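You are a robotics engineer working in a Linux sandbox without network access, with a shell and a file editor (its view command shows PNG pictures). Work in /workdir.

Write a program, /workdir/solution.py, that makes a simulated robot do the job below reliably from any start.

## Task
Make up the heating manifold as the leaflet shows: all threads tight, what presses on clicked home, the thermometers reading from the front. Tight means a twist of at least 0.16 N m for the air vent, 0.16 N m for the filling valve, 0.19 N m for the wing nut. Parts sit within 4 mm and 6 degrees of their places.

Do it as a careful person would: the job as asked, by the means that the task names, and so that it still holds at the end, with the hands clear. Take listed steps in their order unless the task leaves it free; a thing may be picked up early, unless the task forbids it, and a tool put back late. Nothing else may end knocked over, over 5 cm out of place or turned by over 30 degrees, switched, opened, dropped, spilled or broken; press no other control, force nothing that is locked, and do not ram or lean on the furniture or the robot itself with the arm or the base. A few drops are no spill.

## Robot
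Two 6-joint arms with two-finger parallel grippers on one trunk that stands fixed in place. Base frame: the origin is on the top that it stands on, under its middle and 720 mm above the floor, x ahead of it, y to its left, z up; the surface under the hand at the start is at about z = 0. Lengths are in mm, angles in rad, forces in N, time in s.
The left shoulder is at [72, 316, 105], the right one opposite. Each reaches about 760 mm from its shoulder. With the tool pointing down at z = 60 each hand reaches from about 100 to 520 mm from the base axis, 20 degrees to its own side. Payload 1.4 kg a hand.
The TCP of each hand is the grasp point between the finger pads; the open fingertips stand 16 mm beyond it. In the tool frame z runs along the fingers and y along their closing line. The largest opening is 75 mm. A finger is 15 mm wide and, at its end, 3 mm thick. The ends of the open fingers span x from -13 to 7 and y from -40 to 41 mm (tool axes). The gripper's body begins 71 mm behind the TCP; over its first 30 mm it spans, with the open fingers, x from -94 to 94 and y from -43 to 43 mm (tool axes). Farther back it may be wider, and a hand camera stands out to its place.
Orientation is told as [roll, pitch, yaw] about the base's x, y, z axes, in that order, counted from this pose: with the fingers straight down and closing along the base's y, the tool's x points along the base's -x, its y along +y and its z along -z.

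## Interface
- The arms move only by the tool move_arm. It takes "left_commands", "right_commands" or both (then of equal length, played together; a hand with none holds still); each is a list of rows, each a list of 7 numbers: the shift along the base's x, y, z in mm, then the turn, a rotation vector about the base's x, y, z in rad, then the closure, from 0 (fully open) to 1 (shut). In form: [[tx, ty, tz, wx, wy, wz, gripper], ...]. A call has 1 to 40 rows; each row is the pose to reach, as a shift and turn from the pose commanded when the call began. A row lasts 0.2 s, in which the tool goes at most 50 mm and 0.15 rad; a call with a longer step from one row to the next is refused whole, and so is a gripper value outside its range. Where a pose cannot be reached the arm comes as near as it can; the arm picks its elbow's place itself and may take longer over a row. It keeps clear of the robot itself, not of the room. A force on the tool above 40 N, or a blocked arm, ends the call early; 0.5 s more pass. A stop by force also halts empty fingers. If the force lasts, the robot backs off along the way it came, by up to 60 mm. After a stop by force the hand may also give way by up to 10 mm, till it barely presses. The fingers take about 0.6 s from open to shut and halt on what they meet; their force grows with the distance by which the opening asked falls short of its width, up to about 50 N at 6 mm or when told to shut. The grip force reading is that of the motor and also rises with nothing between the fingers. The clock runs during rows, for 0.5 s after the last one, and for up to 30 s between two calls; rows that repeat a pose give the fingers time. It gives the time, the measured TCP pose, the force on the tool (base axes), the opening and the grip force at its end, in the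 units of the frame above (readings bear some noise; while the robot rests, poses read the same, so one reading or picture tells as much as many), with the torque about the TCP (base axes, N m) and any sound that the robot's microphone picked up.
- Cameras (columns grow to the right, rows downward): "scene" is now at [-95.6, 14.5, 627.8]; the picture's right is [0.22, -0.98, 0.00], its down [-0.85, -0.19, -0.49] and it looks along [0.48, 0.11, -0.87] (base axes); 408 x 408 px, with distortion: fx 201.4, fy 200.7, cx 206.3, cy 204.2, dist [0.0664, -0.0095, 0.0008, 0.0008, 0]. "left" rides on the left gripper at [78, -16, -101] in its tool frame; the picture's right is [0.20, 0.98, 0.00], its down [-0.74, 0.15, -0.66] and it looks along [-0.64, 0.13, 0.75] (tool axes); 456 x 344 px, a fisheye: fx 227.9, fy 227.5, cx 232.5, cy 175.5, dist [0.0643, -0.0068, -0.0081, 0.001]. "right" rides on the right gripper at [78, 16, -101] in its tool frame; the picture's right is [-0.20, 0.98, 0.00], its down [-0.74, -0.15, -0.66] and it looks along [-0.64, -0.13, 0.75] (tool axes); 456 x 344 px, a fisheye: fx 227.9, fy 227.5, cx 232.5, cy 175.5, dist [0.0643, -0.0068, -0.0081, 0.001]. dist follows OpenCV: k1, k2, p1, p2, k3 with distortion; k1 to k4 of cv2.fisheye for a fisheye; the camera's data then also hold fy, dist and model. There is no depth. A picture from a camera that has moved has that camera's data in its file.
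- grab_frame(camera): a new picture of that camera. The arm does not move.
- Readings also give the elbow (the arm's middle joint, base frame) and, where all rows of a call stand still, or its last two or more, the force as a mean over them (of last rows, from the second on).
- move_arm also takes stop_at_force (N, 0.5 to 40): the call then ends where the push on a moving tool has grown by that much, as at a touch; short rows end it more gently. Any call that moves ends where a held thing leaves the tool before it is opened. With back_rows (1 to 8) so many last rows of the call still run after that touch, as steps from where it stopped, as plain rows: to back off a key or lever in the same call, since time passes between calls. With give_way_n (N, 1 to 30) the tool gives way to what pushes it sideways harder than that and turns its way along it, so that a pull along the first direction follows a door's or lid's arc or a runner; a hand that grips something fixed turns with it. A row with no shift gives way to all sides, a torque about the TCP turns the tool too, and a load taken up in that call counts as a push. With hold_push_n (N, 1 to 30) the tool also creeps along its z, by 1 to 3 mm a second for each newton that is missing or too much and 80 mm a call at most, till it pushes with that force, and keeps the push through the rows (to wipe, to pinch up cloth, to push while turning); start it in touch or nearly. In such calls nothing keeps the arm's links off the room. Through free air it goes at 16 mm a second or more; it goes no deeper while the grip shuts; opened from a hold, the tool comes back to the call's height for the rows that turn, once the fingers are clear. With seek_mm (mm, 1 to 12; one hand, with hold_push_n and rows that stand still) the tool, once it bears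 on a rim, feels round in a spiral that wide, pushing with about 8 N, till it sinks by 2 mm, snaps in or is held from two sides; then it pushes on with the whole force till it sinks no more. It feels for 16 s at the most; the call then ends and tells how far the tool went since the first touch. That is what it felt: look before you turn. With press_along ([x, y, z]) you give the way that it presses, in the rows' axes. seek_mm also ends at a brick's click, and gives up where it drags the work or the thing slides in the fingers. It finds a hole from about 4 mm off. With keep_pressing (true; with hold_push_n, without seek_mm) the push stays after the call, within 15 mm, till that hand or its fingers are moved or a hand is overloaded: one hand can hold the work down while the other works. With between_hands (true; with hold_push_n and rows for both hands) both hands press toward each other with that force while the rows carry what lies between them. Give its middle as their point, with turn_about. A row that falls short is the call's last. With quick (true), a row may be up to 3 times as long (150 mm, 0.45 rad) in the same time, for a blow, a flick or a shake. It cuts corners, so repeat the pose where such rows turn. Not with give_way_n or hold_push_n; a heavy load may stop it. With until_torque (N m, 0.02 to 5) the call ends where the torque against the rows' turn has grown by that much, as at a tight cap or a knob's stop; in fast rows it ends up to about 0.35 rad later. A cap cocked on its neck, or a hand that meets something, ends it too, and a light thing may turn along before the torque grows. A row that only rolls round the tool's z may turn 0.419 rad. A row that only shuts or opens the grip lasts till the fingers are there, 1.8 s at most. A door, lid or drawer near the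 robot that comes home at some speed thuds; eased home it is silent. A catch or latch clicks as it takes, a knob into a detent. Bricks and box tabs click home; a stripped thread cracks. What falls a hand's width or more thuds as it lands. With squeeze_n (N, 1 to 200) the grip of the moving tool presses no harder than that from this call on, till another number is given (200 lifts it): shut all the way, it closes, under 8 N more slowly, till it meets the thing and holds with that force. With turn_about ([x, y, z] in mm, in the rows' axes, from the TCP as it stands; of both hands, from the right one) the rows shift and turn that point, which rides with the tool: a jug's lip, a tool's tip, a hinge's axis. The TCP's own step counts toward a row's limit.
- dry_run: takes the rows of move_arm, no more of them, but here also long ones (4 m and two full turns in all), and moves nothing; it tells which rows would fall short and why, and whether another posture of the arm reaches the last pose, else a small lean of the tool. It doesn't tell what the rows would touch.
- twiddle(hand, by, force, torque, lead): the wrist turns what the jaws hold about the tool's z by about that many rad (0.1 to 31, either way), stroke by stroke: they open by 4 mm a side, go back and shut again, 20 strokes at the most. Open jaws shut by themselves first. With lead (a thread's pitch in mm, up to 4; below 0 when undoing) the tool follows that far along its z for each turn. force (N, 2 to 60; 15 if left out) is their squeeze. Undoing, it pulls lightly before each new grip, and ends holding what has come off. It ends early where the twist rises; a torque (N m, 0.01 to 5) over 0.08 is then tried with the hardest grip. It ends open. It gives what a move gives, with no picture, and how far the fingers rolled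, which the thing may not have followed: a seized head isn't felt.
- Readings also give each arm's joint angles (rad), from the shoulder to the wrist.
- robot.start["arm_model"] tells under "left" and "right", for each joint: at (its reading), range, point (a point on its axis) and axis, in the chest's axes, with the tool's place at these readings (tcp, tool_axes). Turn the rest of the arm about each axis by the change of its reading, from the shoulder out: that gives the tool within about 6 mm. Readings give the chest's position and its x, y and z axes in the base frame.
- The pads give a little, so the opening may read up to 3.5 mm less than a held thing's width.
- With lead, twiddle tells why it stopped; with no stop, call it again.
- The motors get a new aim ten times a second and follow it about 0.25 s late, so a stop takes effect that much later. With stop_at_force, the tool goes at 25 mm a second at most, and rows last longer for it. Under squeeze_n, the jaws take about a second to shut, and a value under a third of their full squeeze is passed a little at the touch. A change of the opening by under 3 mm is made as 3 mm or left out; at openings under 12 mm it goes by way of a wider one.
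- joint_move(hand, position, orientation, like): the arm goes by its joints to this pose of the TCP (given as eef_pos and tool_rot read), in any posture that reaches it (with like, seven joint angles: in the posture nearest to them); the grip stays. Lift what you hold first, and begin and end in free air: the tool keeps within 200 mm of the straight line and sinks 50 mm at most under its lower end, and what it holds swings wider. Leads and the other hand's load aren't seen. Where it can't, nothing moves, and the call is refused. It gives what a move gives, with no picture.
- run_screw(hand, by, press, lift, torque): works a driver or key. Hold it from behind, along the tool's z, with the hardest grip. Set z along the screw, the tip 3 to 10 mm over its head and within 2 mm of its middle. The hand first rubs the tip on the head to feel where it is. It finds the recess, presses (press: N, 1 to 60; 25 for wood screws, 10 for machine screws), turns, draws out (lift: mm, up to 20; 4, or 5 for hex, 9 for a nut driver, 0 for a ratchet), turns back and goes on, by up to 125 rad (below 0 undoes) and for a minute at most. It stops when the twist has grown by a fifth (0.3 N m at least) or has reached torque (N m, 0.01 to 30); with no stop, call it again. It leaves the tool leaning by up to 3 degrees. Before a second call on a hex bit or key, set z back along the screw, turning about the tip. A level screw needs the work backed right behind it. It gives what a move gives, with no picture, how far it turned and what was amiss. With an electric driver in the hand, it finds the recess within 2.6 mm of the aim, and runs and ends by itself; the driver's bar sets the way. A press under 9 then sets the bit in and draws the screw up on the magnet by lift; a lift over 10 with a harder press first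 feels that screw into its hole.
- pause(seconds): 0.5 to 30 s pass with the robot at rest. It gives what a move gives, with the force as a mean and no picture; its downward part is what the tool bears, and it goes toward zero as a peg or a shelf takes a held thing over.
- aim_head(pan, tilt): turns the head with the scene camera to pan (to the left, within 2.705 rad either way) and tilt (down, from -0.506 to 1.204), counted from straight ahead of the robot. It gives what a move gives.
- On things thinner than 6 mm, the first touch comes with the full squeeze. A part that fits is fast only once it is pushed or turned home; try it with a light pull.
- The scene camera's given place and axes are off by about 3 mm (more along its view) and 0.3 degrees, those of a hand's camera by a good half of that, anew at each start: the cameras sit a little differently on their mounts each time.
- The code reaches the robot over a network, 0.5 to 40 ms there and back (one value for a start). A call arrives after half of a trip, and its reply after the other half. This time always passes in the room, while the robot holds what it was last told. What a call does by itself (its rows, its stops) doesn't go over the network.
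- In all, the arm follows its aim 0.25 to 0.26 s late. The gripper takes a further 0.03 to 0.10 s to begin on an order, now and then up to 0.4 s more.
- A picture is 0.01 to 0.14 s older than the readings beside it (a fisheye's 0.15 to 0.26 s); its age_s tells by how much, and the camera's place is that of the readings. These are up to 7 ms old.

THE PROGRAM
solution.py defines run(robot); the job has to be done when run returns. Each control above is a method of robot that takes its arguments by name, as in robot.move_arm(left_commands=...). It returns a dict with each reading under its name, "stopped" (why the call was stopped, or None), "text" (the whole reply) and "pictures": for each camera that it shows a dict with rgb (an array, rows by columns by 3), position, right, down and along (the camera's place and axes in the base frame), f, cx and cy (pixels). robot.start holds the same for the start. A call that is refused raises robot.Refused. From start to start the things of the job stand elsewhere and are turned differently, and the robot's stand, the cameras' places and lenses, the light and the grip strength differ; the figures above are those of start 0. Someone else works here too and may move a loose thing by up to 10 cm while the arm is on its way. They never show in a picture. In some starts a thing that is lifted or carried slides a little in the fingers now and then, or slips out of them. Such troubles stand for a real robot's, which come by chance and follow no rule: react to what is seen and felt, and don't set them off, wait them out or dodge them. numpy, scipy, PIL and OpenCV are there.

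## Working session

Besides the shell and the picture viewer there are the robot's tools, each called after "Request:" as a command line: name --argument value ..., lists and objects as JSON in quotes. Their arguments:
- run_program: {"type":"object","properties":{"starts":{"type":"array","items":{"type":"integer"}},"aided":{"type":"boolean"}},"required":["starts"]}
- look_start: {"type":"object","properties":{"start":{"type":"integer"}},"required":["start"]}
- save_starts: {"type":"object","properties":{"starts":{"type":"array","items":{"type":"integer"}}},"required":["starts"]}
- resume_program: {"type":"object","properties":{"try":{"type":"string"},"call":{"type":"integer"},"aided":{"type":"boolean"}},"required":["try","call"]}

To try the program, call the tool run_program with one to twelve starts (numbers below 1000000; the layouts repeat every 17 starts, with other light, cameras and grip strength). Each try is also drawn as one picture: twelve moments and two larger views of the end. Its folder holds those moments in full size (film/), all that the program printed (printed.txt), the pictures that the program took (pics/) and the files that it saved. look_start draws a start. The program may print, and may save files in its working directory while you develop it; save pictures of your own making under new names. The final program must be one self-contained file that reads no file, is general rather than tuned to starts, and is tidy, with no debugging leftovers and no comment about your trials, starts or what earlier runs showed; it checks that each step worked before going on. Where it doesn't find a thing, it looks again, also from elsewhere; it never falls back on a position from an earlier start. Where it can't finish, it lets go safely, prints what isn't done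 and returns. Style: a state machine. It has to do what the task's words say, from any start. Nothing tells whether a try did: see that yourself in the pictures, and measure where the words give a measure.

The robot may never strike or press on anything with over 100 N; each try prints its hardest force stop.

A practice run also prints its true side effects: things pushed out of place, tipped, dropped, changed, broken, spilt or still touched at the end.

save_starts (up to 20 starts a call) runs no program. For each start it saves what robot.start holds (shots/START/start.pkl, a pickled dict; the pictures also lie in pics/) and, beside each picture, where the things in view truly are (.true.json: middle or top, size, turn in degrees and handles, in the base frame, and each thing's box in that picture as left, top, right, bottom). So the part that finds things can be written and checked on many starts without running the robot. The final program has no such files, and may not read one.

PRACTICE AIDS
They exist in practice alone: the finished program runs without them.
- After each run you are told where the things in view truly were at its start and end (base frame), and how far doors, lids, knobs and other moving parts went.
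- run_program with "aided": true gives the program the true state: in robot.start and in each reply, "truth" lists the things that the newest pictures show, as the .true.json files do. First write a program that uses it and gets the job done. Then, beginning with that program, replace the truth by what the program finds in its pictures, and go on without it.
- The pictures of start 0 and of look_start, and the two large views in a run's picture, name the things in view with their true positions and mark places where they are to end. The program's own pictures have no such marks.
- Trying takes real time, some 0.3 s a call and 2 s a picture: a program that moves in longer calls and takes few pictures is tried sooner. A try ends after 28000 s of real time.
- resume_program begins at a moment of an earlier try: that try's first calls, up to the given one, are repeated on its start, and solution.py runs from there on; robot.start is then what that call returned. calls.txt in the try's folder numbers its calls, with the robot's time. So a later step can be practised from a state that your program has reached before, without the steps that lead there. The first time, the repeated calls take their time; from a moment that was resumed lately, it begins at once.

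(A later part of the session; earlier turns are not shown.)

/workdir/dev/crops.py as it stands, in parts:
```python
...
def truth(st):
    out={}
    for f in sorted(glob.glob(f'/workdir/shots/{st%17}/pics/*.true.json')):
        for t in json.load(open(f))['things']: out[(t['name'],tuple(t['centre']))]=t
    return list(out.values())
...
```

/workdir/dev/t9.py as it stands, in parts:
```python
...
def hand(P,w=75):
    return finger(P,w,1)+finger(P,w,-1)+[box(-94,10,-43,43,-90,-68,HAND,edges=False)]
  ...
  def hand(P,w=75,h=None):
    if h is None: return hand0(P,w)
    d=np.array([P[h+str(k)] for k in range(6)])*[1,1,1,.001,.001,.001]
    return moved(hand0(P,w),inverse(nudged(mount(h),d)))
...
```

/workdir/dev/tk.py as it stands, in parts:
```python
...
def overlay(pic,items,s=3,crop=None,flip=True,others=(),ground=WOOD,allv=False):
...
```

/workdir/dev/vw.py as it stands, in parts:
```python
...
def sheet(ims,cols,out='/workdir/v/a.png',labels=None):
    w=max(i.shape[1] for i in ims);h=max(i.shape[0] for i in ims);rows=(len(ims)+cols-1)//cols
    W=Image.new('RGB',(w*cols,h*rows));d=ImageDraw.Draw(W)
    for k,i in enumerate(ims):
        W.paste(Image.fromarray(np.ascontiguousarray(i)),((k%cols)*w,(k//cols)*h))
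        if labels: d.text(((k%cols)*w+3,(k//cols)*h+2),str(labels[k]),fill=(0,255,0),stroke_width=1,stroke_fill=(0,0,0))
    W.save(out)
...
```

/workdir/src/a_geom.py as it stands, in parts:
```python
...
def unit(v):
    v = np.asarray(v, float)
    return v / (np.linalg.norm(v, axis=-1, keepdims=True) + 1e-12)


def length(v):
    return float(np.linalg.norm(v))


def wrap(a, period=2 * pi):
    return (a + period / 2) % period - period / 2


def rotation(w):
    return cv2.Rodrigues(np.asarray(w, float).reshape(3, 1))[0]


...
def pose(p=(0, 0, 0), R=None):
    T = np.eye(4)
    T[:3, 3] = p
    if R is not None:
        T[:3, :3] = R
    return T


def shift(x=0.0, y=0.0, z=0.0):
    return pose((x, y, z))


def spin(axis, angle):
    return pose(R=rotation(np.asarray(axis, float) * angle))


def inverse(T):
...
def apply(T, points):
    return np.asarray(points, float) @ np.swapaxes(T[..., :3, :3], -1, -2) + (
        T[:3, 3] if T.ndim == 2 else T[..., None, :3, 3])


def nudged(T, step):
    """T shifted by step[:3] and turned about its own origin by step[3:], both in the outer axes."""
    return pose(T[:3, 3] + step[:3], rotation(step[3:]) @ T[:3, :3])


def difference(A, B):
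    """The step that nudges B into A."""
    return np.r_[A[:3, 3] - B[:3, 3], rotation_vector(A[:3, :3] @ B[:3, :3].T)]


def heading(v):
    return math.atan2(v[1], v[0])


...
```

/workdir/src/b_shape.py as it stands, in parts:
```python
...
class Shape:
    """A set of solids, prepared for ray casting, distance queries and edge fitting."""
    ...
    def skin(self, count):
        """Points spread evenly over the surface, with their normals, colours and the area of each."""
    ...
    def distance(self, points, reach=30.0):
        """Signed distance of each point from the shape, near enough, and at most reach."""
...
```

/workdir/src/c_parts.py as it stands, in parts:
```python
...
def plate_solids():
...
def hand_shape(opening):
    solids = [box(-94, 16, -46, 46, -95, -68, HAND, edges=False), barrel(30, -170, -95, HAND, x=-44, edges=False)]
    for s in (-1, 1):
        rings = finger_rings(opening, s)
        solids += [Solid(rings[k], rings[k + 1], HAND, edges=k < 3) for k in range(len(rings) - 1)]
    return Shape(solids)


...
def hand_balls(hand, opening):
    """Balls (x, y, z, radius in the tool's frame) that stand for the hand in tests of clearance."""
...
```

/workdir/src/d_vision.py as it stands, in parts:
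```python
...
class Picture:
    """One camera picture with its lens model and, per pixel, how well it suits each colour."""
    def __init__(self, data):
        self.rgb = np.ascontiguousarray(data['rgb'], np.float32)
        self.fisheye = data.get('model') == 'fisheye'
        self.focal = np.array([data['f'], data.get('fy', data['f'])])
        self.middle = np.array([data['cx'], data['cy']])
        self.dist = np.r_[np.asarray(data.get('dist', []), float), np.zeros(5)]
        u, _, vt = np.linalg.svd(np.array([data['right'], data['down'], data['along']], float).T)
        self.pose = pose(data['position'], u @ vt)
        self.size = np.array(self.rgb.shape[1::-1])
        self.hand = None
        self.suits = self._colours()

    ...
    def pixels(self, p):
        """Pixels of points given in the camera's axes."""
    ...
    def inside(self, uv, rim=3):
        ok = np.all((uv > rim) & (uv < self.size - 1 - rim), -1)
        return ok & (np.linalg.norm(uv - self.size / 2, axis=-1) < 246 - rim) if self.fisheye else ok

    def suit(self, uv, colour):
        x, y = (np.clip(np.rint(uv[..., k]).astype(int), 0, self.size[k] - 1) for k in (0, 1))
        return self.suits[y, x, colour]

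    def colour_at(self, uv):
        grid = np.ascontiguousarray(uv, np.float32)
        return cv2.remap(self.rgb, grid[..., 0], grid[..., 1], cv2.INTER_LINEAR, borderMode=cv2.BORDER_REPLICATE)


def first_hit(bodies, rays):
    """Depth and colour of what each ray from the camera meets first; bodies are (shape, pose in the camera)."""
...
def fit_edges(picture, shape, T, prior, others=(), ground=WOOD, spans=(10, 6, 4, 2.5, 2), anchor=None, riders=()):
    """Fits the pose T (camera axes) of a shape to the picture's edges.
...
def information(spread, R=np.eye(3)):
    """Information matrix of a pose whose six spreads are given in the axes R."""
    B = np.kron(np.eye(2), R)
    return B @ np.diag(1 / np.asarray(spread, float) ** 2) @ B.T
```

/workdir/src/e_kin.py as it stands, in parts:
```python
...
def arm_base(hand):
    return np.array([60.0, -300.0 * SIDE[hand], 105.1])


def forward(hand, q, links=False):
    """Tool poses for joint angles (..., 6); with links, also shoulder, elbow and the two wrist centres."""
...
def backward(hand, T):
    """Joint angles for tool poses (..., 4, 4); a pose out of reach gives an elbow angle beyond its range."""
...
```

View /workdir/v/a.png

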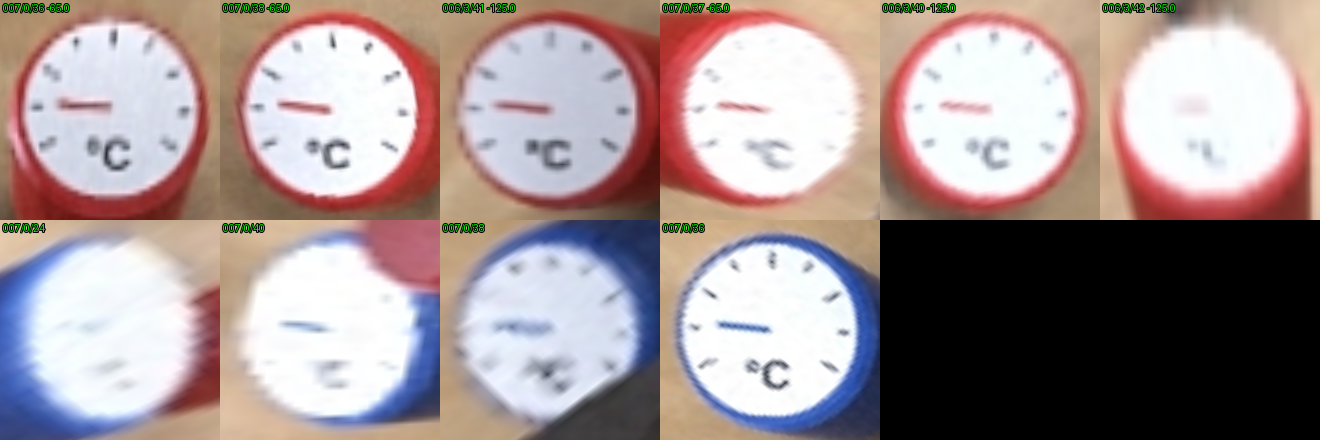

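```bash
cd /workdir; cat > src/f_arm.py <<'E'


# ---------------------------------------------------------------------------------------------- an arm

OPEN = 75.0
FRICTION = np.array([0.006, 0.022, 0.019, 0.022, 0.018, 0.014])
SCATTER = np.array([0.003, 0.004, 0.005, 0.004, 0.004, 0.004])
PLAY = np.array([0.0035, 0.002, 0.001, 0.001, 0.001, 0.001])
USUAL_ERROR = np.r_[np.zeros(9), 0.008, 0.016, 0.003]
ERROR_SPREAD = np.r_[0.015, 0.015, 0.02, 0.05, 0.05, 0.05, 10, 10, 3, 0.005, 0.008, 0.005]


class Trouble(Exception):
    """A step didn't go as planned; the state machine decides how to go on."""


def reported_pose(reply, hand):
    roll, pitch, yaw = reply[hand + '_tool_rot']
    return pose(reply[hand + '_eef_pos'], rotation(yaw * EZ) @ rotation(pitch * EY) @ rotation(roll * EX) @ TOOL_DOWN)


def roll_pitch_yaw(T):
    R = T[:3, :3] @ TOOL_DOWN
    return [math.atan2(R[2, 1], R[2, 2]), -math.asin(R[2, 0]), math.atan2(R[1, 0], R[0, 0])]


class Arm:
    """One arm: its readings, the error of those readings, and moves that allow for the joints' friction.

    Joint angles are as the motors read them; tool poses are true ones. error holds the joints' offsets, a shift
    of the base, and the sag of three joints.
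    """

    def __init__(self, robot, hand):
        self.robot, self.hand = robot, hand
        self.error, self.friction = USUAL_ERROR.copy(), FRICTION.copy()
        self.sense, self.bias = np.zeros(6), np.zeros(6)
        self.mount = inverse(reported_pose(robot.start, hand)) @ Picture(robot.start['pictures'][hand]).pose
        self.q = self.aim = backward(hand, reported_pose(robot.start, hand))
        self.opening, self.adrift = OPEN, True
        self.load, self.held = None, None
        self.note(robot.start)

    def note(self, reply):
        q = backward(self.hand, reported_pose(reply, self.hand))
        self.sense = np.clip(self.sense + (q - self.q) / PLAY, -1, 1)
        self.q, self.reply = q, reply
        self.width, self.force = reply[self.hand + '_width'], np.array(reply[self.hand + '_force'])

    @staticmethod
    def deviation(q, error):
        fore, pitch = np.sin(q[..., 1] + q[..., 2] - CRANK), np.sin(q[..., 1:4].sum(-1))
        sag = np.zeros_like(q)
        sag[..., 1:4] = error[9:] * np.stack([np.sin(q[..., 1]) + 0.6 * fore, fore + 0.33 * pitch, pitch], -1)
        return error[:6] + sag

    def slackened(self):
        """The joint angles less the play that the last movement has left."""
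        return self.q - PLAY * self.sense

    def tool(self, q=None, error=None, links=False):
        q, error = self.slackened() if q is None else q, self.error if error is None else error
        T, centres = forward(self.hand, q + self.deviation(q, error), True)
        T[..., :3, 3] += error[6:9]
        return (T, centres + error[6:9]) if links else T

    def joints(self, T):
        q = backward(self.hand, shift(*-self.error[6:9]) @ T)
        return q - self.deviation(q, self.error)

    def near_joints(self, T):
        """Joint angles that put the TCP at T, with the tool leaning outward where the wrist can't bend far enough."""
        T = np.array(T)
        for _ in range(5):
            q = self.joints(T)
            excess = np.clip(np.maximum(q[..., 3] - HIGHEST[3] + 0.07, 0.2 * (LOWEST[2] + 0.07 - q[..., 2])), 0, 0.3)
            turn = SIDE[self.hand] * q[..., 0]
            axis = np.cross(np.stack([np.sin(turn), -np.cos(turn), 0 * turn], -1)[..., None, :], -np.eye(3))
            lean = 0.6 * excess[..., None, None]
            T[..., :3, :3] = (np.eye(3) + np.sin(lean) * axis + (1 - np.cos(lean)) * axis @ axis) @ T[..., :3, :3]
        return self.joints(T)

    def rows(self, aims, opening, step=44.0):
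        """Rows for move_arm that lead from the present aim through these aims, and the aim of each row."""
        dense = [self.aim]
        for goal in aims:
            for count in itertools.count(1):
                piece = np.linspace(dense[-1], goal, count + 1)
                T = forward(self.hand, piece)
                if (np.linalg.norm(np.diff(T[:, :3, 3], axis=0), axis=1).max() < step
                        and np.linalg.norm(np.diff(T[:, :3, :3], axis=0), axis=(1, 2)).max() < step / 230):
                    break
            dense += list(piece[1:])
        T = forward(self.hand, np.array(dense))
        return [[*map(float, difference(A, T[0])), 1 - opening / OPEN] for A in T[1:]], dense[1:]

    def send(self, aims, opening=None, rest=0, step=44.0, **options):
        """Leads the motors' aim through the given joint angles, then lets rest rows pass."""
        self.opening = self.opening if opening is None else float(np.clip(opening, 0, OPEN))
        aims = [np.clip(q, LOWEST + 0.004, HIGHEST - 0.004) for q in aims]
        aims += aims[-1:] * rest
        sounds = ''
        while aims:
            rows, aims = self.rows(aims, self.opening, step)
            self.note(self.robot.move_arm(**{self.hand + '_commands': rows[:40]}, **options))
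            sounds += self.reply['text']
            if self.reply['stopped'] or 'short' in self.reply['text']:
                self.aim, self.adrift = self.q, True
                raise Trouble(f"the {self.hand} arm was stopped ({self.reply['stopped'] or 'it fell short'})")
            self.aim, aims = aims[:40][-1], aims[40:]
        return sounds

    def would_pass(self, path):
        """Whether the robot's own guard lets the arm follow this path."""
        rows = self.rows(path, self.opening, 70.0)[0]
        rows = rows[::-1][::math.ceil(len(rows) / 40)][::-1]
        try:
            return 'short' not in self.robot.dry_run(**{self.hand + '_commands': rows})['text']
        except self.robot.Refused:
            return False

    def anchor(self):
        """In free air: makes the motors' aim a known one again."""
        if self.adrift:
            aim = np.clip(self.q, LOWEST + 0.02, HIGHEST - 0.02)
            T = forward(self.hand, aim)
            self.note(self.robot.joint_move(hand=self.hand, position=T[:3, 3].tolist(), orientation=roll_pitch_yaw(T)))
            self.aim, self.adrift, self.bias = aim, False, np.zeros(6)

    def follow(self, path, opening=None, rest=2, step=44.0, exact=False, free=True, **options):
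        """Moves along a path of joint angles, each joint's aim running ahead by its friction.

        exact takes up the friction before each leg. free says that nothing is touched, so that what is left of
        the lag can be learned.
        """
        aims, last, way = [], self.q, np.zeros(6)
        for q in path:
            way = np.where(np.abs(q - last) > 0.002, np.sign(q - last), 0)
            lead = self.bias + self.friction * way
            aims += [last + 0.8 * lead + 0.2 * self.bias] * exact + [q + lead]
            last = q
        before = self.q
        sounds = self.send(aims, opening, rest, step, **options)
        if free and rest > 1:
            lag = np.clip(self.aim - self.q - self.bias - self.friction * way, -0.03, 0.03)
            lag *= (np.abs(self.q - before) > 0.02) * np.abs(way)
            self.bias += 0.5 * lag
            self.friction += 0.1 * lag * way * (self.load is None)
        return sounds

    def grip(self, opening, **options):
        self.send([self.aim], opening, rest=3, **options)

    def look(self):
        """A picture from the hand's camera, with the camera's true pose and the hand's own shape."""
        picture = Picture(self.robot.grab_frame(camera=self.hand)['pictures'][self.hand])
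        picture.pose = self.tool() @ self.mount
        picture.hand = [(hand_shape(round(self.width)), inverse(self.mount))]
        return picture

    def find_mount(self, pictures):
        """Measures where the camera really sits on the hand, from how it sees the fingers."""
        steps = []
        for picture in pictures:
            shape, T = picture.hand[0]
            fit = fit_edges(picture, shape, T, information([2.5] * 3 + [0.003] * 3), ground=ANY, spans=(12, 8, 5, 3, 2))
            if fit.support > 0.7:
                steps.append(difference(inverse(fit.pose), self.mount))
        if steps:
            self.mount = nudged(self.mount, np.median(steps, 0))

    def calibrate(self, sightings, target):
        """Fits the error of the readings to sightings (joint angles, Fit) of a thing whose pose is target."""
        steps = np.diag(ERROR_SPREAD * 1e-3)
        for _ in range(3):
            matrix = np.diag(1 / ERROR_SPREAD ** 2)
            vector = matrix @ (USUAL_ERROR - self.error)
            for q, fit in sightings:
                seen = [inverse(self.tool(q, self.error + step) @ self.mount) @ target for step in (0, *steps)]
                J = np.array([difference(T, seen[0]) for T in seen[1:]]).T / np.diag(steps)
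                miss = difference(fit.pose, seen[0])
                weight = np.linalg.inv(4 * fit.cov + J[:, :6] @ J[:, :6].T * 0.002 ** 2 + np.diag([0.2] * 3 + [2e-6] * 3))
                weight /= max(1.0, math.sqrt(miss @ weight @ miss) / 6)
                matrix, vector = matrix + J.T @ weight @ J, vector + J.T @ weight @ miss
            self.error = self.error + np.linalg.solve(matrix, vector)
E
cat > src/g_room.py <<'E'


# ------------------------------------------------------------------------- what is known of the bench

HEAD_POST = np.array([(0.0, 0.0, 0.0), (-96.0, 14.0, 628.0)])


class Body:
    """A thing on the bench. A part has a kind, and a place once it sits on the manifold."""

    def __init__(self, shape, T, kind=None, merit=0.0):
        self.shape, self.pose, self.kind, self.merit = shape, T, kind, merit
        self.place = None

    @property
    def middle(self):
        return apply(self.pose, self.kind.middle)


def in_camera(picture, bodies):
    return [(body.shape, inverse(picture.pose) @ body.pose) for body in bodies]


def segment_distance(p, a, b):
    t = np.clip(((p - a) * (b - a)).sum(-1) / ((b - a) ** 2).sum(-1), 0, 1)
    return np.linalg.norm(p - a - t[..., None] * (b - a), axis=-1)


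class Sweep:
    """A picture made ready for searching: a grid of rays, and which of them no known body accounts for."""

    def __init__(self, picture, bodies):
        self.picture, self.pitch = picture, 3 if picture.fisheye else 1
        self.uv = np.stack(np.meshgrid(*[np.arange(0, n, self.pitch) for n in picture.size]), -1)
        self.rays = picture.rays(self.uv.reshape(-1, 2))
        self.open = picture.inside(self.uv) & (self.rays @ picture.pose[2, :3] < -0.3).reshape(self.uv.shape[:2])
        self.hide(picture.hand + in_camera(picture, bodies))

    def hide(self, bodies):
        index = np.nonzero(self.open.ravel())[0]
        self.open.ravel()[index[first_hit(bodies, self.rays[index])[1] >= 0]] = False

    def shows(self, uv):
        x, y = (np.clip(np.rint(uv[..., k] / self.pitch).astype(int), 0, self.open.shape[1 - k] - 1) for k in (0, 1))
        return self.open[y, x]

    def spots(self, colour, height, wanted, pitch):
        """Places on the bench where a point at this height would show in this colour."""
        picture = self.picture
        rays = self.rays[(self.open & (picture.suit(self.uv, colour) > 0.45)).ravel()] @ picture.pose[:3, :3].T
        p = picture.pose[:3, 3] + rays * (height - picture.pose[2, 3]) / rays[:, 2:]
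        p = np.unique(np.rint(p[wanted(p)] * (1, 1, 0) / pitch), axis=0) * pitch
        return p

    def scores(self, skin, T, spots):
        """For a shape at T above each spot: the area that shows in the right colours, and its share of all."""
        picture, (point, normal, colour, area) = self.picture, skin
        point, normal, camera = apply(T, point), normal @ T[:3, :3].T, inverse(picture.pose)
        facing = unit(picture.pose[:3, 3] - spots) @ normal.T
        centre = apply(camera, spots).astype(np.float32)[:, None]
        uv, rim = (picture.pixels(centre + (p @ camera[:3, :3].T).astype(np.float32)) for p in (point, point + 5 * normal))
        front = np.maximum(facing, 0) * (colour != ANY)
        right = (front * self.shows(uv) * (2 * picture.suit(uv, colour) - 1)).sum(1)
        spill = ((np.abs(facing) < 0.3) * self.shows(rim) * picture.suit(rim, colour)).sum(1)
        return (right - 0.5 * spill) * area, right / (front.sum(1) + 1e-6)

    def guesses(self, skin, rest, key, colour, yaws, wanted, pitch=5.0, count=6, apart=20.0):
        """The likeliest poses of a shape that rests in this way, by colour alone; two headings for each place."""
        key = apply(rest, key)
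        spots = self.spots(colour, key[2], wanted, pitch)
        if not len(spots):
            return []
        turns = [spin(EZ, yaw) @ shift(-key[0], -key[1]) @ rest for yaw in yaws]
        if len(spots) > 60 and len(turns) > 1:
            rough = [column[::4] for column in skin[:3]] + [skin[3]]
            best = np.max([self.scores(rough, T, spots)[0] for T in turns], 0)
            spots = spots[np.argsort(-best)[:max(60, 25 * count)]]
        score, share = np.array([self.scores(skin, T, spots) for T in turns]).transpose(1, 0, 2)
        found = []
        for _ in range(count):
            turn, spot = np.unravel_index(np.argmax(score), score.shape)
            if score[turn, spot] <= 0:
                break
            near = np.linalg.norm(spots - spots[spot], axis=1) < apart
            other = np.where(np.outer(np.abs(wrap(yaws - yaws[turn])) > 1, near), score, -np.inf)
            pairs = [(turn, spot), np.unravel_index(np.argmax(other), score.shape)]
            pairs = pairs[:1 + (other.max() > 0.5 * score[turn, spot])]
            found += [shift(*spots[s]) @ turns[t] for t, s in pairs if share[t, s] > 0.12]
            score[:, near] = -np.inf
        return found

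    def parts(self, kind, wanted, bodies, count=6, floor=0.0):
        """Parts of this kind that the picture may show, the most convincing first."""
        picture, found = self.picture, []
        others = picture.hand + in_camera(picture, bodies)
        for rest, (key, colour) in itertools.product(kind.rests, kind.keys):
            span = 2 * pi if kind.size.max() > 200 or rest is not kind.rests[0] else pi
            yaws = np.arange(0, span, min(pi / 12, 12 / kind.size.max()))
            yaws = yaws[:1] if kind.round and rest is kind.rests[0] else yaws
            for T in self.guesses(kind.skin, shift(z=floor) @ rest, key, colour, yaws, wanted, count=count):
                part = self.measure(kind, T, others, spans=(7, 4, 2.5, 2) if picture.fisheye else (3, 2, 1.5))
                if part.merit > 0.12:
                    found.append(part)
        return sorted(found, key=lambda part: -part.merit)

    def measure(self, kind, T, others, spans):
        """The part fitted to the picture from the resting pose T on, with a merit from 0 to 1."""
        picture = self.picture
        roll = 0.2 if abs(T[2, 2]) < 0.5 else 0.01
        along = unit(np.cross(np.cross(EZ, T[:3, 2]), EZ)) if roll > 0.1 else EX
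        axes = picture.pose[:3, :3].T @ np.array([along, np.cross(EZ, along), EZ]).T
        T = inverse(picture.pose) @ T
        middle = shift(*kind.middle)
        prior = information([12, 12, 2.0, roll, 0.015, 0.3], axes)
        lever = np.eye(6)
        lever[:3, 3:] = np.cross((T @ middle - T)[:3, 3], np.eye(3))
        fit = fit_edges(picture, kind.shape, T, lever.T @ prior @ lever, others, spans=spans)
        T = picture.pose @ fit.pose
        spot = T[None, :3, 3] * (1, 1, 0)
        share = self.scores(kind.skin, shift(*-spot[0]) @ T, spot)[1][0]
        part = Body(kind.shape, T, kind, fit.support ** 2 * math.sqrt(max(share, 0)) * min(1.0, fit.count / 18))
        part.fit = fit
        return part


def dial_heading(picture, T):
    """The pose of a thermometer, turned so that its x axis points to the top of the dial, and how clear that is."""
    r, a = np.meshgrid(np.arange(2, 16.1, 0.5), np.radians(np.arange(360)), indexing='ij')
    x, y = r * np.cos(a), r * np.sin(a)
    p = apply(inverse(picture.pose) @ T, np.stack([x, y, 0 * x + 26.1], -1))
    seen = first_hit(picture.hand, unit(p.reshape(-1, 3)))[0].reshape(r.shape) > np.linalg.norm(p, axis=-1)
    light = picture.colour_at(picture.pixels(p)).min(-1)
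    ink = np.clip(1 - light / np.median(light, 1, keepdims=True), 0, 0.5) * seen
    ticks = (r > 12.5) * (np.abs(wrap(a)) < 2.3) * np.exp(-(r * wrap(a, pi / 6)) ** 2)
    text = np.exp(-((x + 9) / 3.3) ** 4 - (y / 4.8) ** 4)
    needle = (r < 10.5) * np.exp(-(r * wrap(a - 1.49)) ** 2)
    marks = (2 * ticks + 0.5 * text + needle) * np.sqrt(r)
    marks, ink = (v - v.mean(1, keepdims=True) for v in (marks, ink * np.sqrt(r)))
    match = np.fft.irfft((np.fft.rfft(ink) * np.fft.rfft(marks).conj()).sum(0)) / (length(ink) * length(marks) + 1e-9)
    return T @ spin(EZ, np.radians(np.argmax(match))), float(match.max())


class Room:
    """The plate, the leaflet, the parts and the two arms, and how much room they leave."""

    def __init__(self, arms):
        self.arms, self.parts = arms, []
        self.plate = self.leaflet = None

    def bodies(self, without=None):
        carried = [arm.load for arm in self.arms]
        return [body for body in [self.plate, self.leaflet] + self.parts
                if body is not None and body is not without and body not in carried]

    def gap(self, points, without=None, reach=45.0):
        """Distance of points from the bench and what stands on it."""
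        gap = np.minimum(points[:, 2], reach)
        for body in self.bodies(without):
            radius = length(body.shape.high - body.shape.low) / 2 + reach
            centre = apply(body.pose, (body.shape.high + body.shape.low) / 2)
            near = np.nonzero(((points - centre) ** 2).sum(1) < radius ** 2)[0]
            if len(near):
                gap[near] = np.minimum(gap[near], body.shape.distance(apply(inverse(body.pose), points[near]), reach))
        return gap

    def robot_gap(self, arm, points, centres):
        """Distance of points (n, m, 3) from the head's post, the arm's own base and upper arm, and the other arm."""
        shoulder, elbow = centres[:, None, 0], centres[:, None, 1]
        limbs = [(*HEAD_POST, 48), (shoulder, elbow, 40), (shoulder, shoulder + EZ, 52)]
        for other in self.arms:
            limbs.append((arm_base(other.hand) * (1, 1, 0), arm_base(other.hand) * (1, 1, 0.6), 48))
            if other is not arm:
                T, chain = other.tool(links=True)
                chain = [*chain, T[:3, 3]]
                limbs += [(a, b, r) for a, b, r in zip(chain, chain[1:], (52, 45, 45, 125))]
        return np.min([segment_distance(points, a, b) - r for a, b, r in limbs], 0)

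    def clearance(self, arm, q, opening, without=None, load=None, tips=0.0):
        """For each posture in q, the least gap between the arm, with its load (points, tool axes), and all else.

        tips is allowed in addition between the fingers and the bench top.
        """
        if not len(q):
            return np.zeros(0)
        T, centres = arm.tool(q, links=True)
        balls = hand_balls(arm.hand, round(opening))
        if load is not None:
            balls = np.vstack([balls, np.c_[load, np.zeros(len(load))]])
        points, radius = apply(T, balls[:, :3]), balls[:, 3]
        own = (self.robot_gap(arm, points, centres) - radius).min(1)
        t = np.array([0.3, 0.6, 1.0])[:, None]
        links = np.concatenate([centres[:, 1:2] + t * (centres[:, 2:3] - centres[:, 1:2]), centres[:, 3:]], 1)
        own = np.minimum(own, (segment_distance(links, *HEAD_POST) - 85).min(1))
        points, radius = np.concatenate([points, links], 1), np.r_[radius, np.full(4, 36.0)]
        gap = self.gap(points.reshape(-1, 3), without, 55.0).reshape(len(q), -1)
        gap = np.where((gap == points[..., 2]) & (radius == 0), gap + tips, gap)
        return np.minimum(own, (gap - radius).min(1))

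    def on_bench(self, p):
        """Which points lie where a loose part could be, within the arms' reach and before the leaflet."""
        flat = p[:, :2]
        reach = np.min([np.linalg.norm(flat - arm_base(hand)[:2], axis=1) for hand in SIDE], 0)
        ok = (reach < 730) & (reach > 60) & (flat[:, 0] > 40) & (np.abs(flat[:, 1]) < 720)
        if self.leaflet is not None:
            local = apply(inverse(self.leaflet.pose), p)
            ok &= (local[:, 0] < 0) | (np.abs(local[:, 1]) > 211)
        return ok & (np.linalg.norm(flat, axis=1) > 60)

    def add(self, found):
        """Takes in newly seen parts; of two that claim the same room, the more convincing one stays."""
        for part in found:
            rivals = [other for other in self.parts
                      if min(a.shape.distance(apply(inverse(a.pose), b.middle[None]))[0]
                             for a, b in ((part, other), (other, part))) < 6
                      or length(other.middle - part.middle) < 15]
            if all(other.place is None and other.merit < part.merit for other in rivals):
                self.parts = [other for other in self.parts if other not in rivals] + [part]

    def keep_best(self):
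        """Forgets the least convincing parts of each kind of which too many were seen."""
        ranked = sorted(self.parts, key=lambda part: (part.place is None, -part.merit))
        self.parts = [part for kind in KINDS.values() for part in [p for p in ranked if p.kind is kind][:kind.count]]
E
sed -i 's/        self.hand = None/        self.hand = []/' src/d_vision.py
cd dev; cat > t17.py <<'E'
from crops import *
PL=Shape(plate_solids(),4);sk=PL.skin(700);lsk=LEAFLET.skin(500)
ims=[]
for st in range(17):
    S=pickle.load(open(f'/workdir/shots/{st}/start.pkl','rb'));pic=Picture(S['pictures']['scene']);t=time.time()
    sw=Sweep(pic,[]);room=Room([]);C=inverse(pic.pose);ax=C[:3,:3]
    G=sw.guesses(sk,np.eye(4),(-55,60,5.7),BLUE,np.arange(-.3,.31,.05),room.on_bench,6,3,40)
    F=[fit_edges(pic,PL,C@T,information([15,15,2,.005,.005,.1],ax),spans=(5,3,2,1.5)) for T in G];f=max(F,key=lambda f:f.count);P=pic.pose@f.pose
    plate=Body(PL,P);sw.hide(in_camera(pic,[plate]));t1=time.time()
    G=sw.guesses(lsk,np.eye(4),(10,0,17),WHITE,np.arange(-.4,.41,.05),lambda p:room.on_bench(p)&(p[:,0]>P[0,3]),12,3,40)
    F=[fit_edges(pic,LEAFLET,C@T,information([25,25,2,.005,.02,.1],ax),spans=(10,7,5,3,2),ground=ANY) for T in G];g=max(F,key=lambda f:f.count);Lf=pic.pose@g.pose
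    room.leaflet=Body(LEAFLET,Lf);sw.hide(in_camera(pic,[room.leaflet]));t2=time.time()
    out=[];items=[(PL,f.pose),(LEAFLET,g.pose)]
    for k in('red bar','blue bar'):
        B=sw.parts(KINDS[k],room.on_bench,[plate],3);tr=[x for x in truth(st) if x['name'].startswith(k[:3]+('-' if k[0]=='r' else 'e-'))][0]
        if B: b=B[0];out.append((round(b.merit,2),np.round(apply(b.pose,[-8.5,9,26])-tr['centre']),round(np.degrees(wrap(heading(b.pose[:3,0])-np.radians(tr['yaw']+90))))));items.append((b.shape,C@b.pose))
        else: out.append(None)
    print(st,P[:3,3].round(),round(heading(P[:3,0]),3),round(f.support,2),'|',Lf[:3,3].round(),round(heading(Lf[:3,0]),2),round(g.support,2),out,'%.1f %.1f %.1f'%(t1-t,t2-t1,time.time()-t2))
    if st in(1,4,6,10,11,12): ims.append(overlay(pic,items,2,crop=(80,10,330,300),allv=True))
sheet(ims,3)
E
python t17.py
```

```text
0 [400.  55.  -1.] 0.006 0.92 | [604.   0.   2.] 0.09 0.99 [(0.13, array([-3.,  4., -0.]), 0), (0.32, array([-2.,  3.,  1.]), 0)] 0.4 0.5 2.9
1 [405. -47.   0.] 0.005 0.98 | [622. -30.   4.] -0.01 0.99 [(0.37, array([ 2.,  4., -0.]), 1), (0.13, array([4., 1., 0.]), 0)] 0.3 0.4 2.6
2 [401. -52.  -2.] -0.002 0.93 | [596. -69.   0.] -0.06 0.91 [(0.38, array([ 0., -1., -0.]), -1), None] 0.4 0.4 3.0
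3 [407.   4.   0.] -0.001 0.94 | [607. -30.   3.] -0.0 0.87 [(0.32, array([5., 5., 0.]), 0), None] 0.4 0.5 2.2
4 [ 404. -150.   -0.] -0.0 0.96 | [ 611. -166.    3.] 0.01 0.95 [(0.45, array([2., 1., 0.]), 0), (0.15, array([ 2., -2.,  0.]), 1)] 0.4 0.4 3.1
5 [403. 155.   1.] 0.007 0.96 | [599. 135.   3.] 0.06 0.93 [(0.17, array([2., 6., 0.]), 0), (0.27, array([2., 3., 1.]), 0)] 0.4 0.4 2.7
6 [403. -48.  -2.] 0.003 0.94 | [594. -51.  -0.] 0.0 0.97 [(0.47, array([ 2.,  1., -0.]), 1), None] 0.4 0.5 2.8
7 [402. -48.  -1.] 0.001 0.95 | [574.   1.   4.] -0.04 0.97 [(0.23, array([-1.,  2.,  0.]), 0), None] 0.3 0.5 2.6
8 [396.  50.  -1.] 0.003 0.96 | [598.  52.   2.] -0.0 0.86 [(0.21, array([-7.,  0.,  0.]), 1), (0.37, array([-5., -1.,  0.]), 0)] 0.4 0.4 2.5
9 [ 405. -100.   -0.] 0.006 0.97 | [ 599. -101.    2.] 0.0 0.88 [(0.24, array([4., 1., 0.]), 0), None] 0.3 0.4 2.6
10 [ 400. -150.   -2.] -0.002 0.97 | [ 722. -181.    0.] 0.02 0.48 [None, None] 0.3 0.5 2.4
11 [ 402. -151.   -2.] -0.001 0.95 | [ 591. -155.   -1.] 0.07 0.8 [(0.44, array([-0., -2., -1.]), 0), (0.13, array([ 2., -1., -0.]), 0)] 0.4 0.4 3.1
12 [ 396. -147.   -4.] -0.005 0.96 | [ 703. -133.   -0.] 0.02 0.49 [(0.45, array([-4.,  2., -2.]), 0), None] 0.4 0.5 3.4
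13 [398. -47.  -3.] 0.0 0.95 | [598. -47.  -0.] -0.0 0.99 [(0.51, array([-4.,  2., -0.]), 0), None] 0.4 0.4 2.8
14 [408. -47.  -0.] 0.002 0.96 | [596. -28.   2.] -0.0 0.97 [(0.44, array([ 6.,  3., -0.]), 0), None] 0.3 0.4 2.7
15 [ 401. -148.   -3.] -0.004 0.96 | [ 611. -151.   -2.] -0.01 0.97 [(0.54, array([ 1.,  1., -1.]), 0), None] 0.3 0.4 2.9
16 [407. -48.   2.] 0.0 0.93 | [611. -57.   5.] 0.01 0.96 [(0.5, array([5., 4., 0.]), 0), (0.21, array([ 6., -0.,  0.]), -1)] 0.4 0.4 3.0
```

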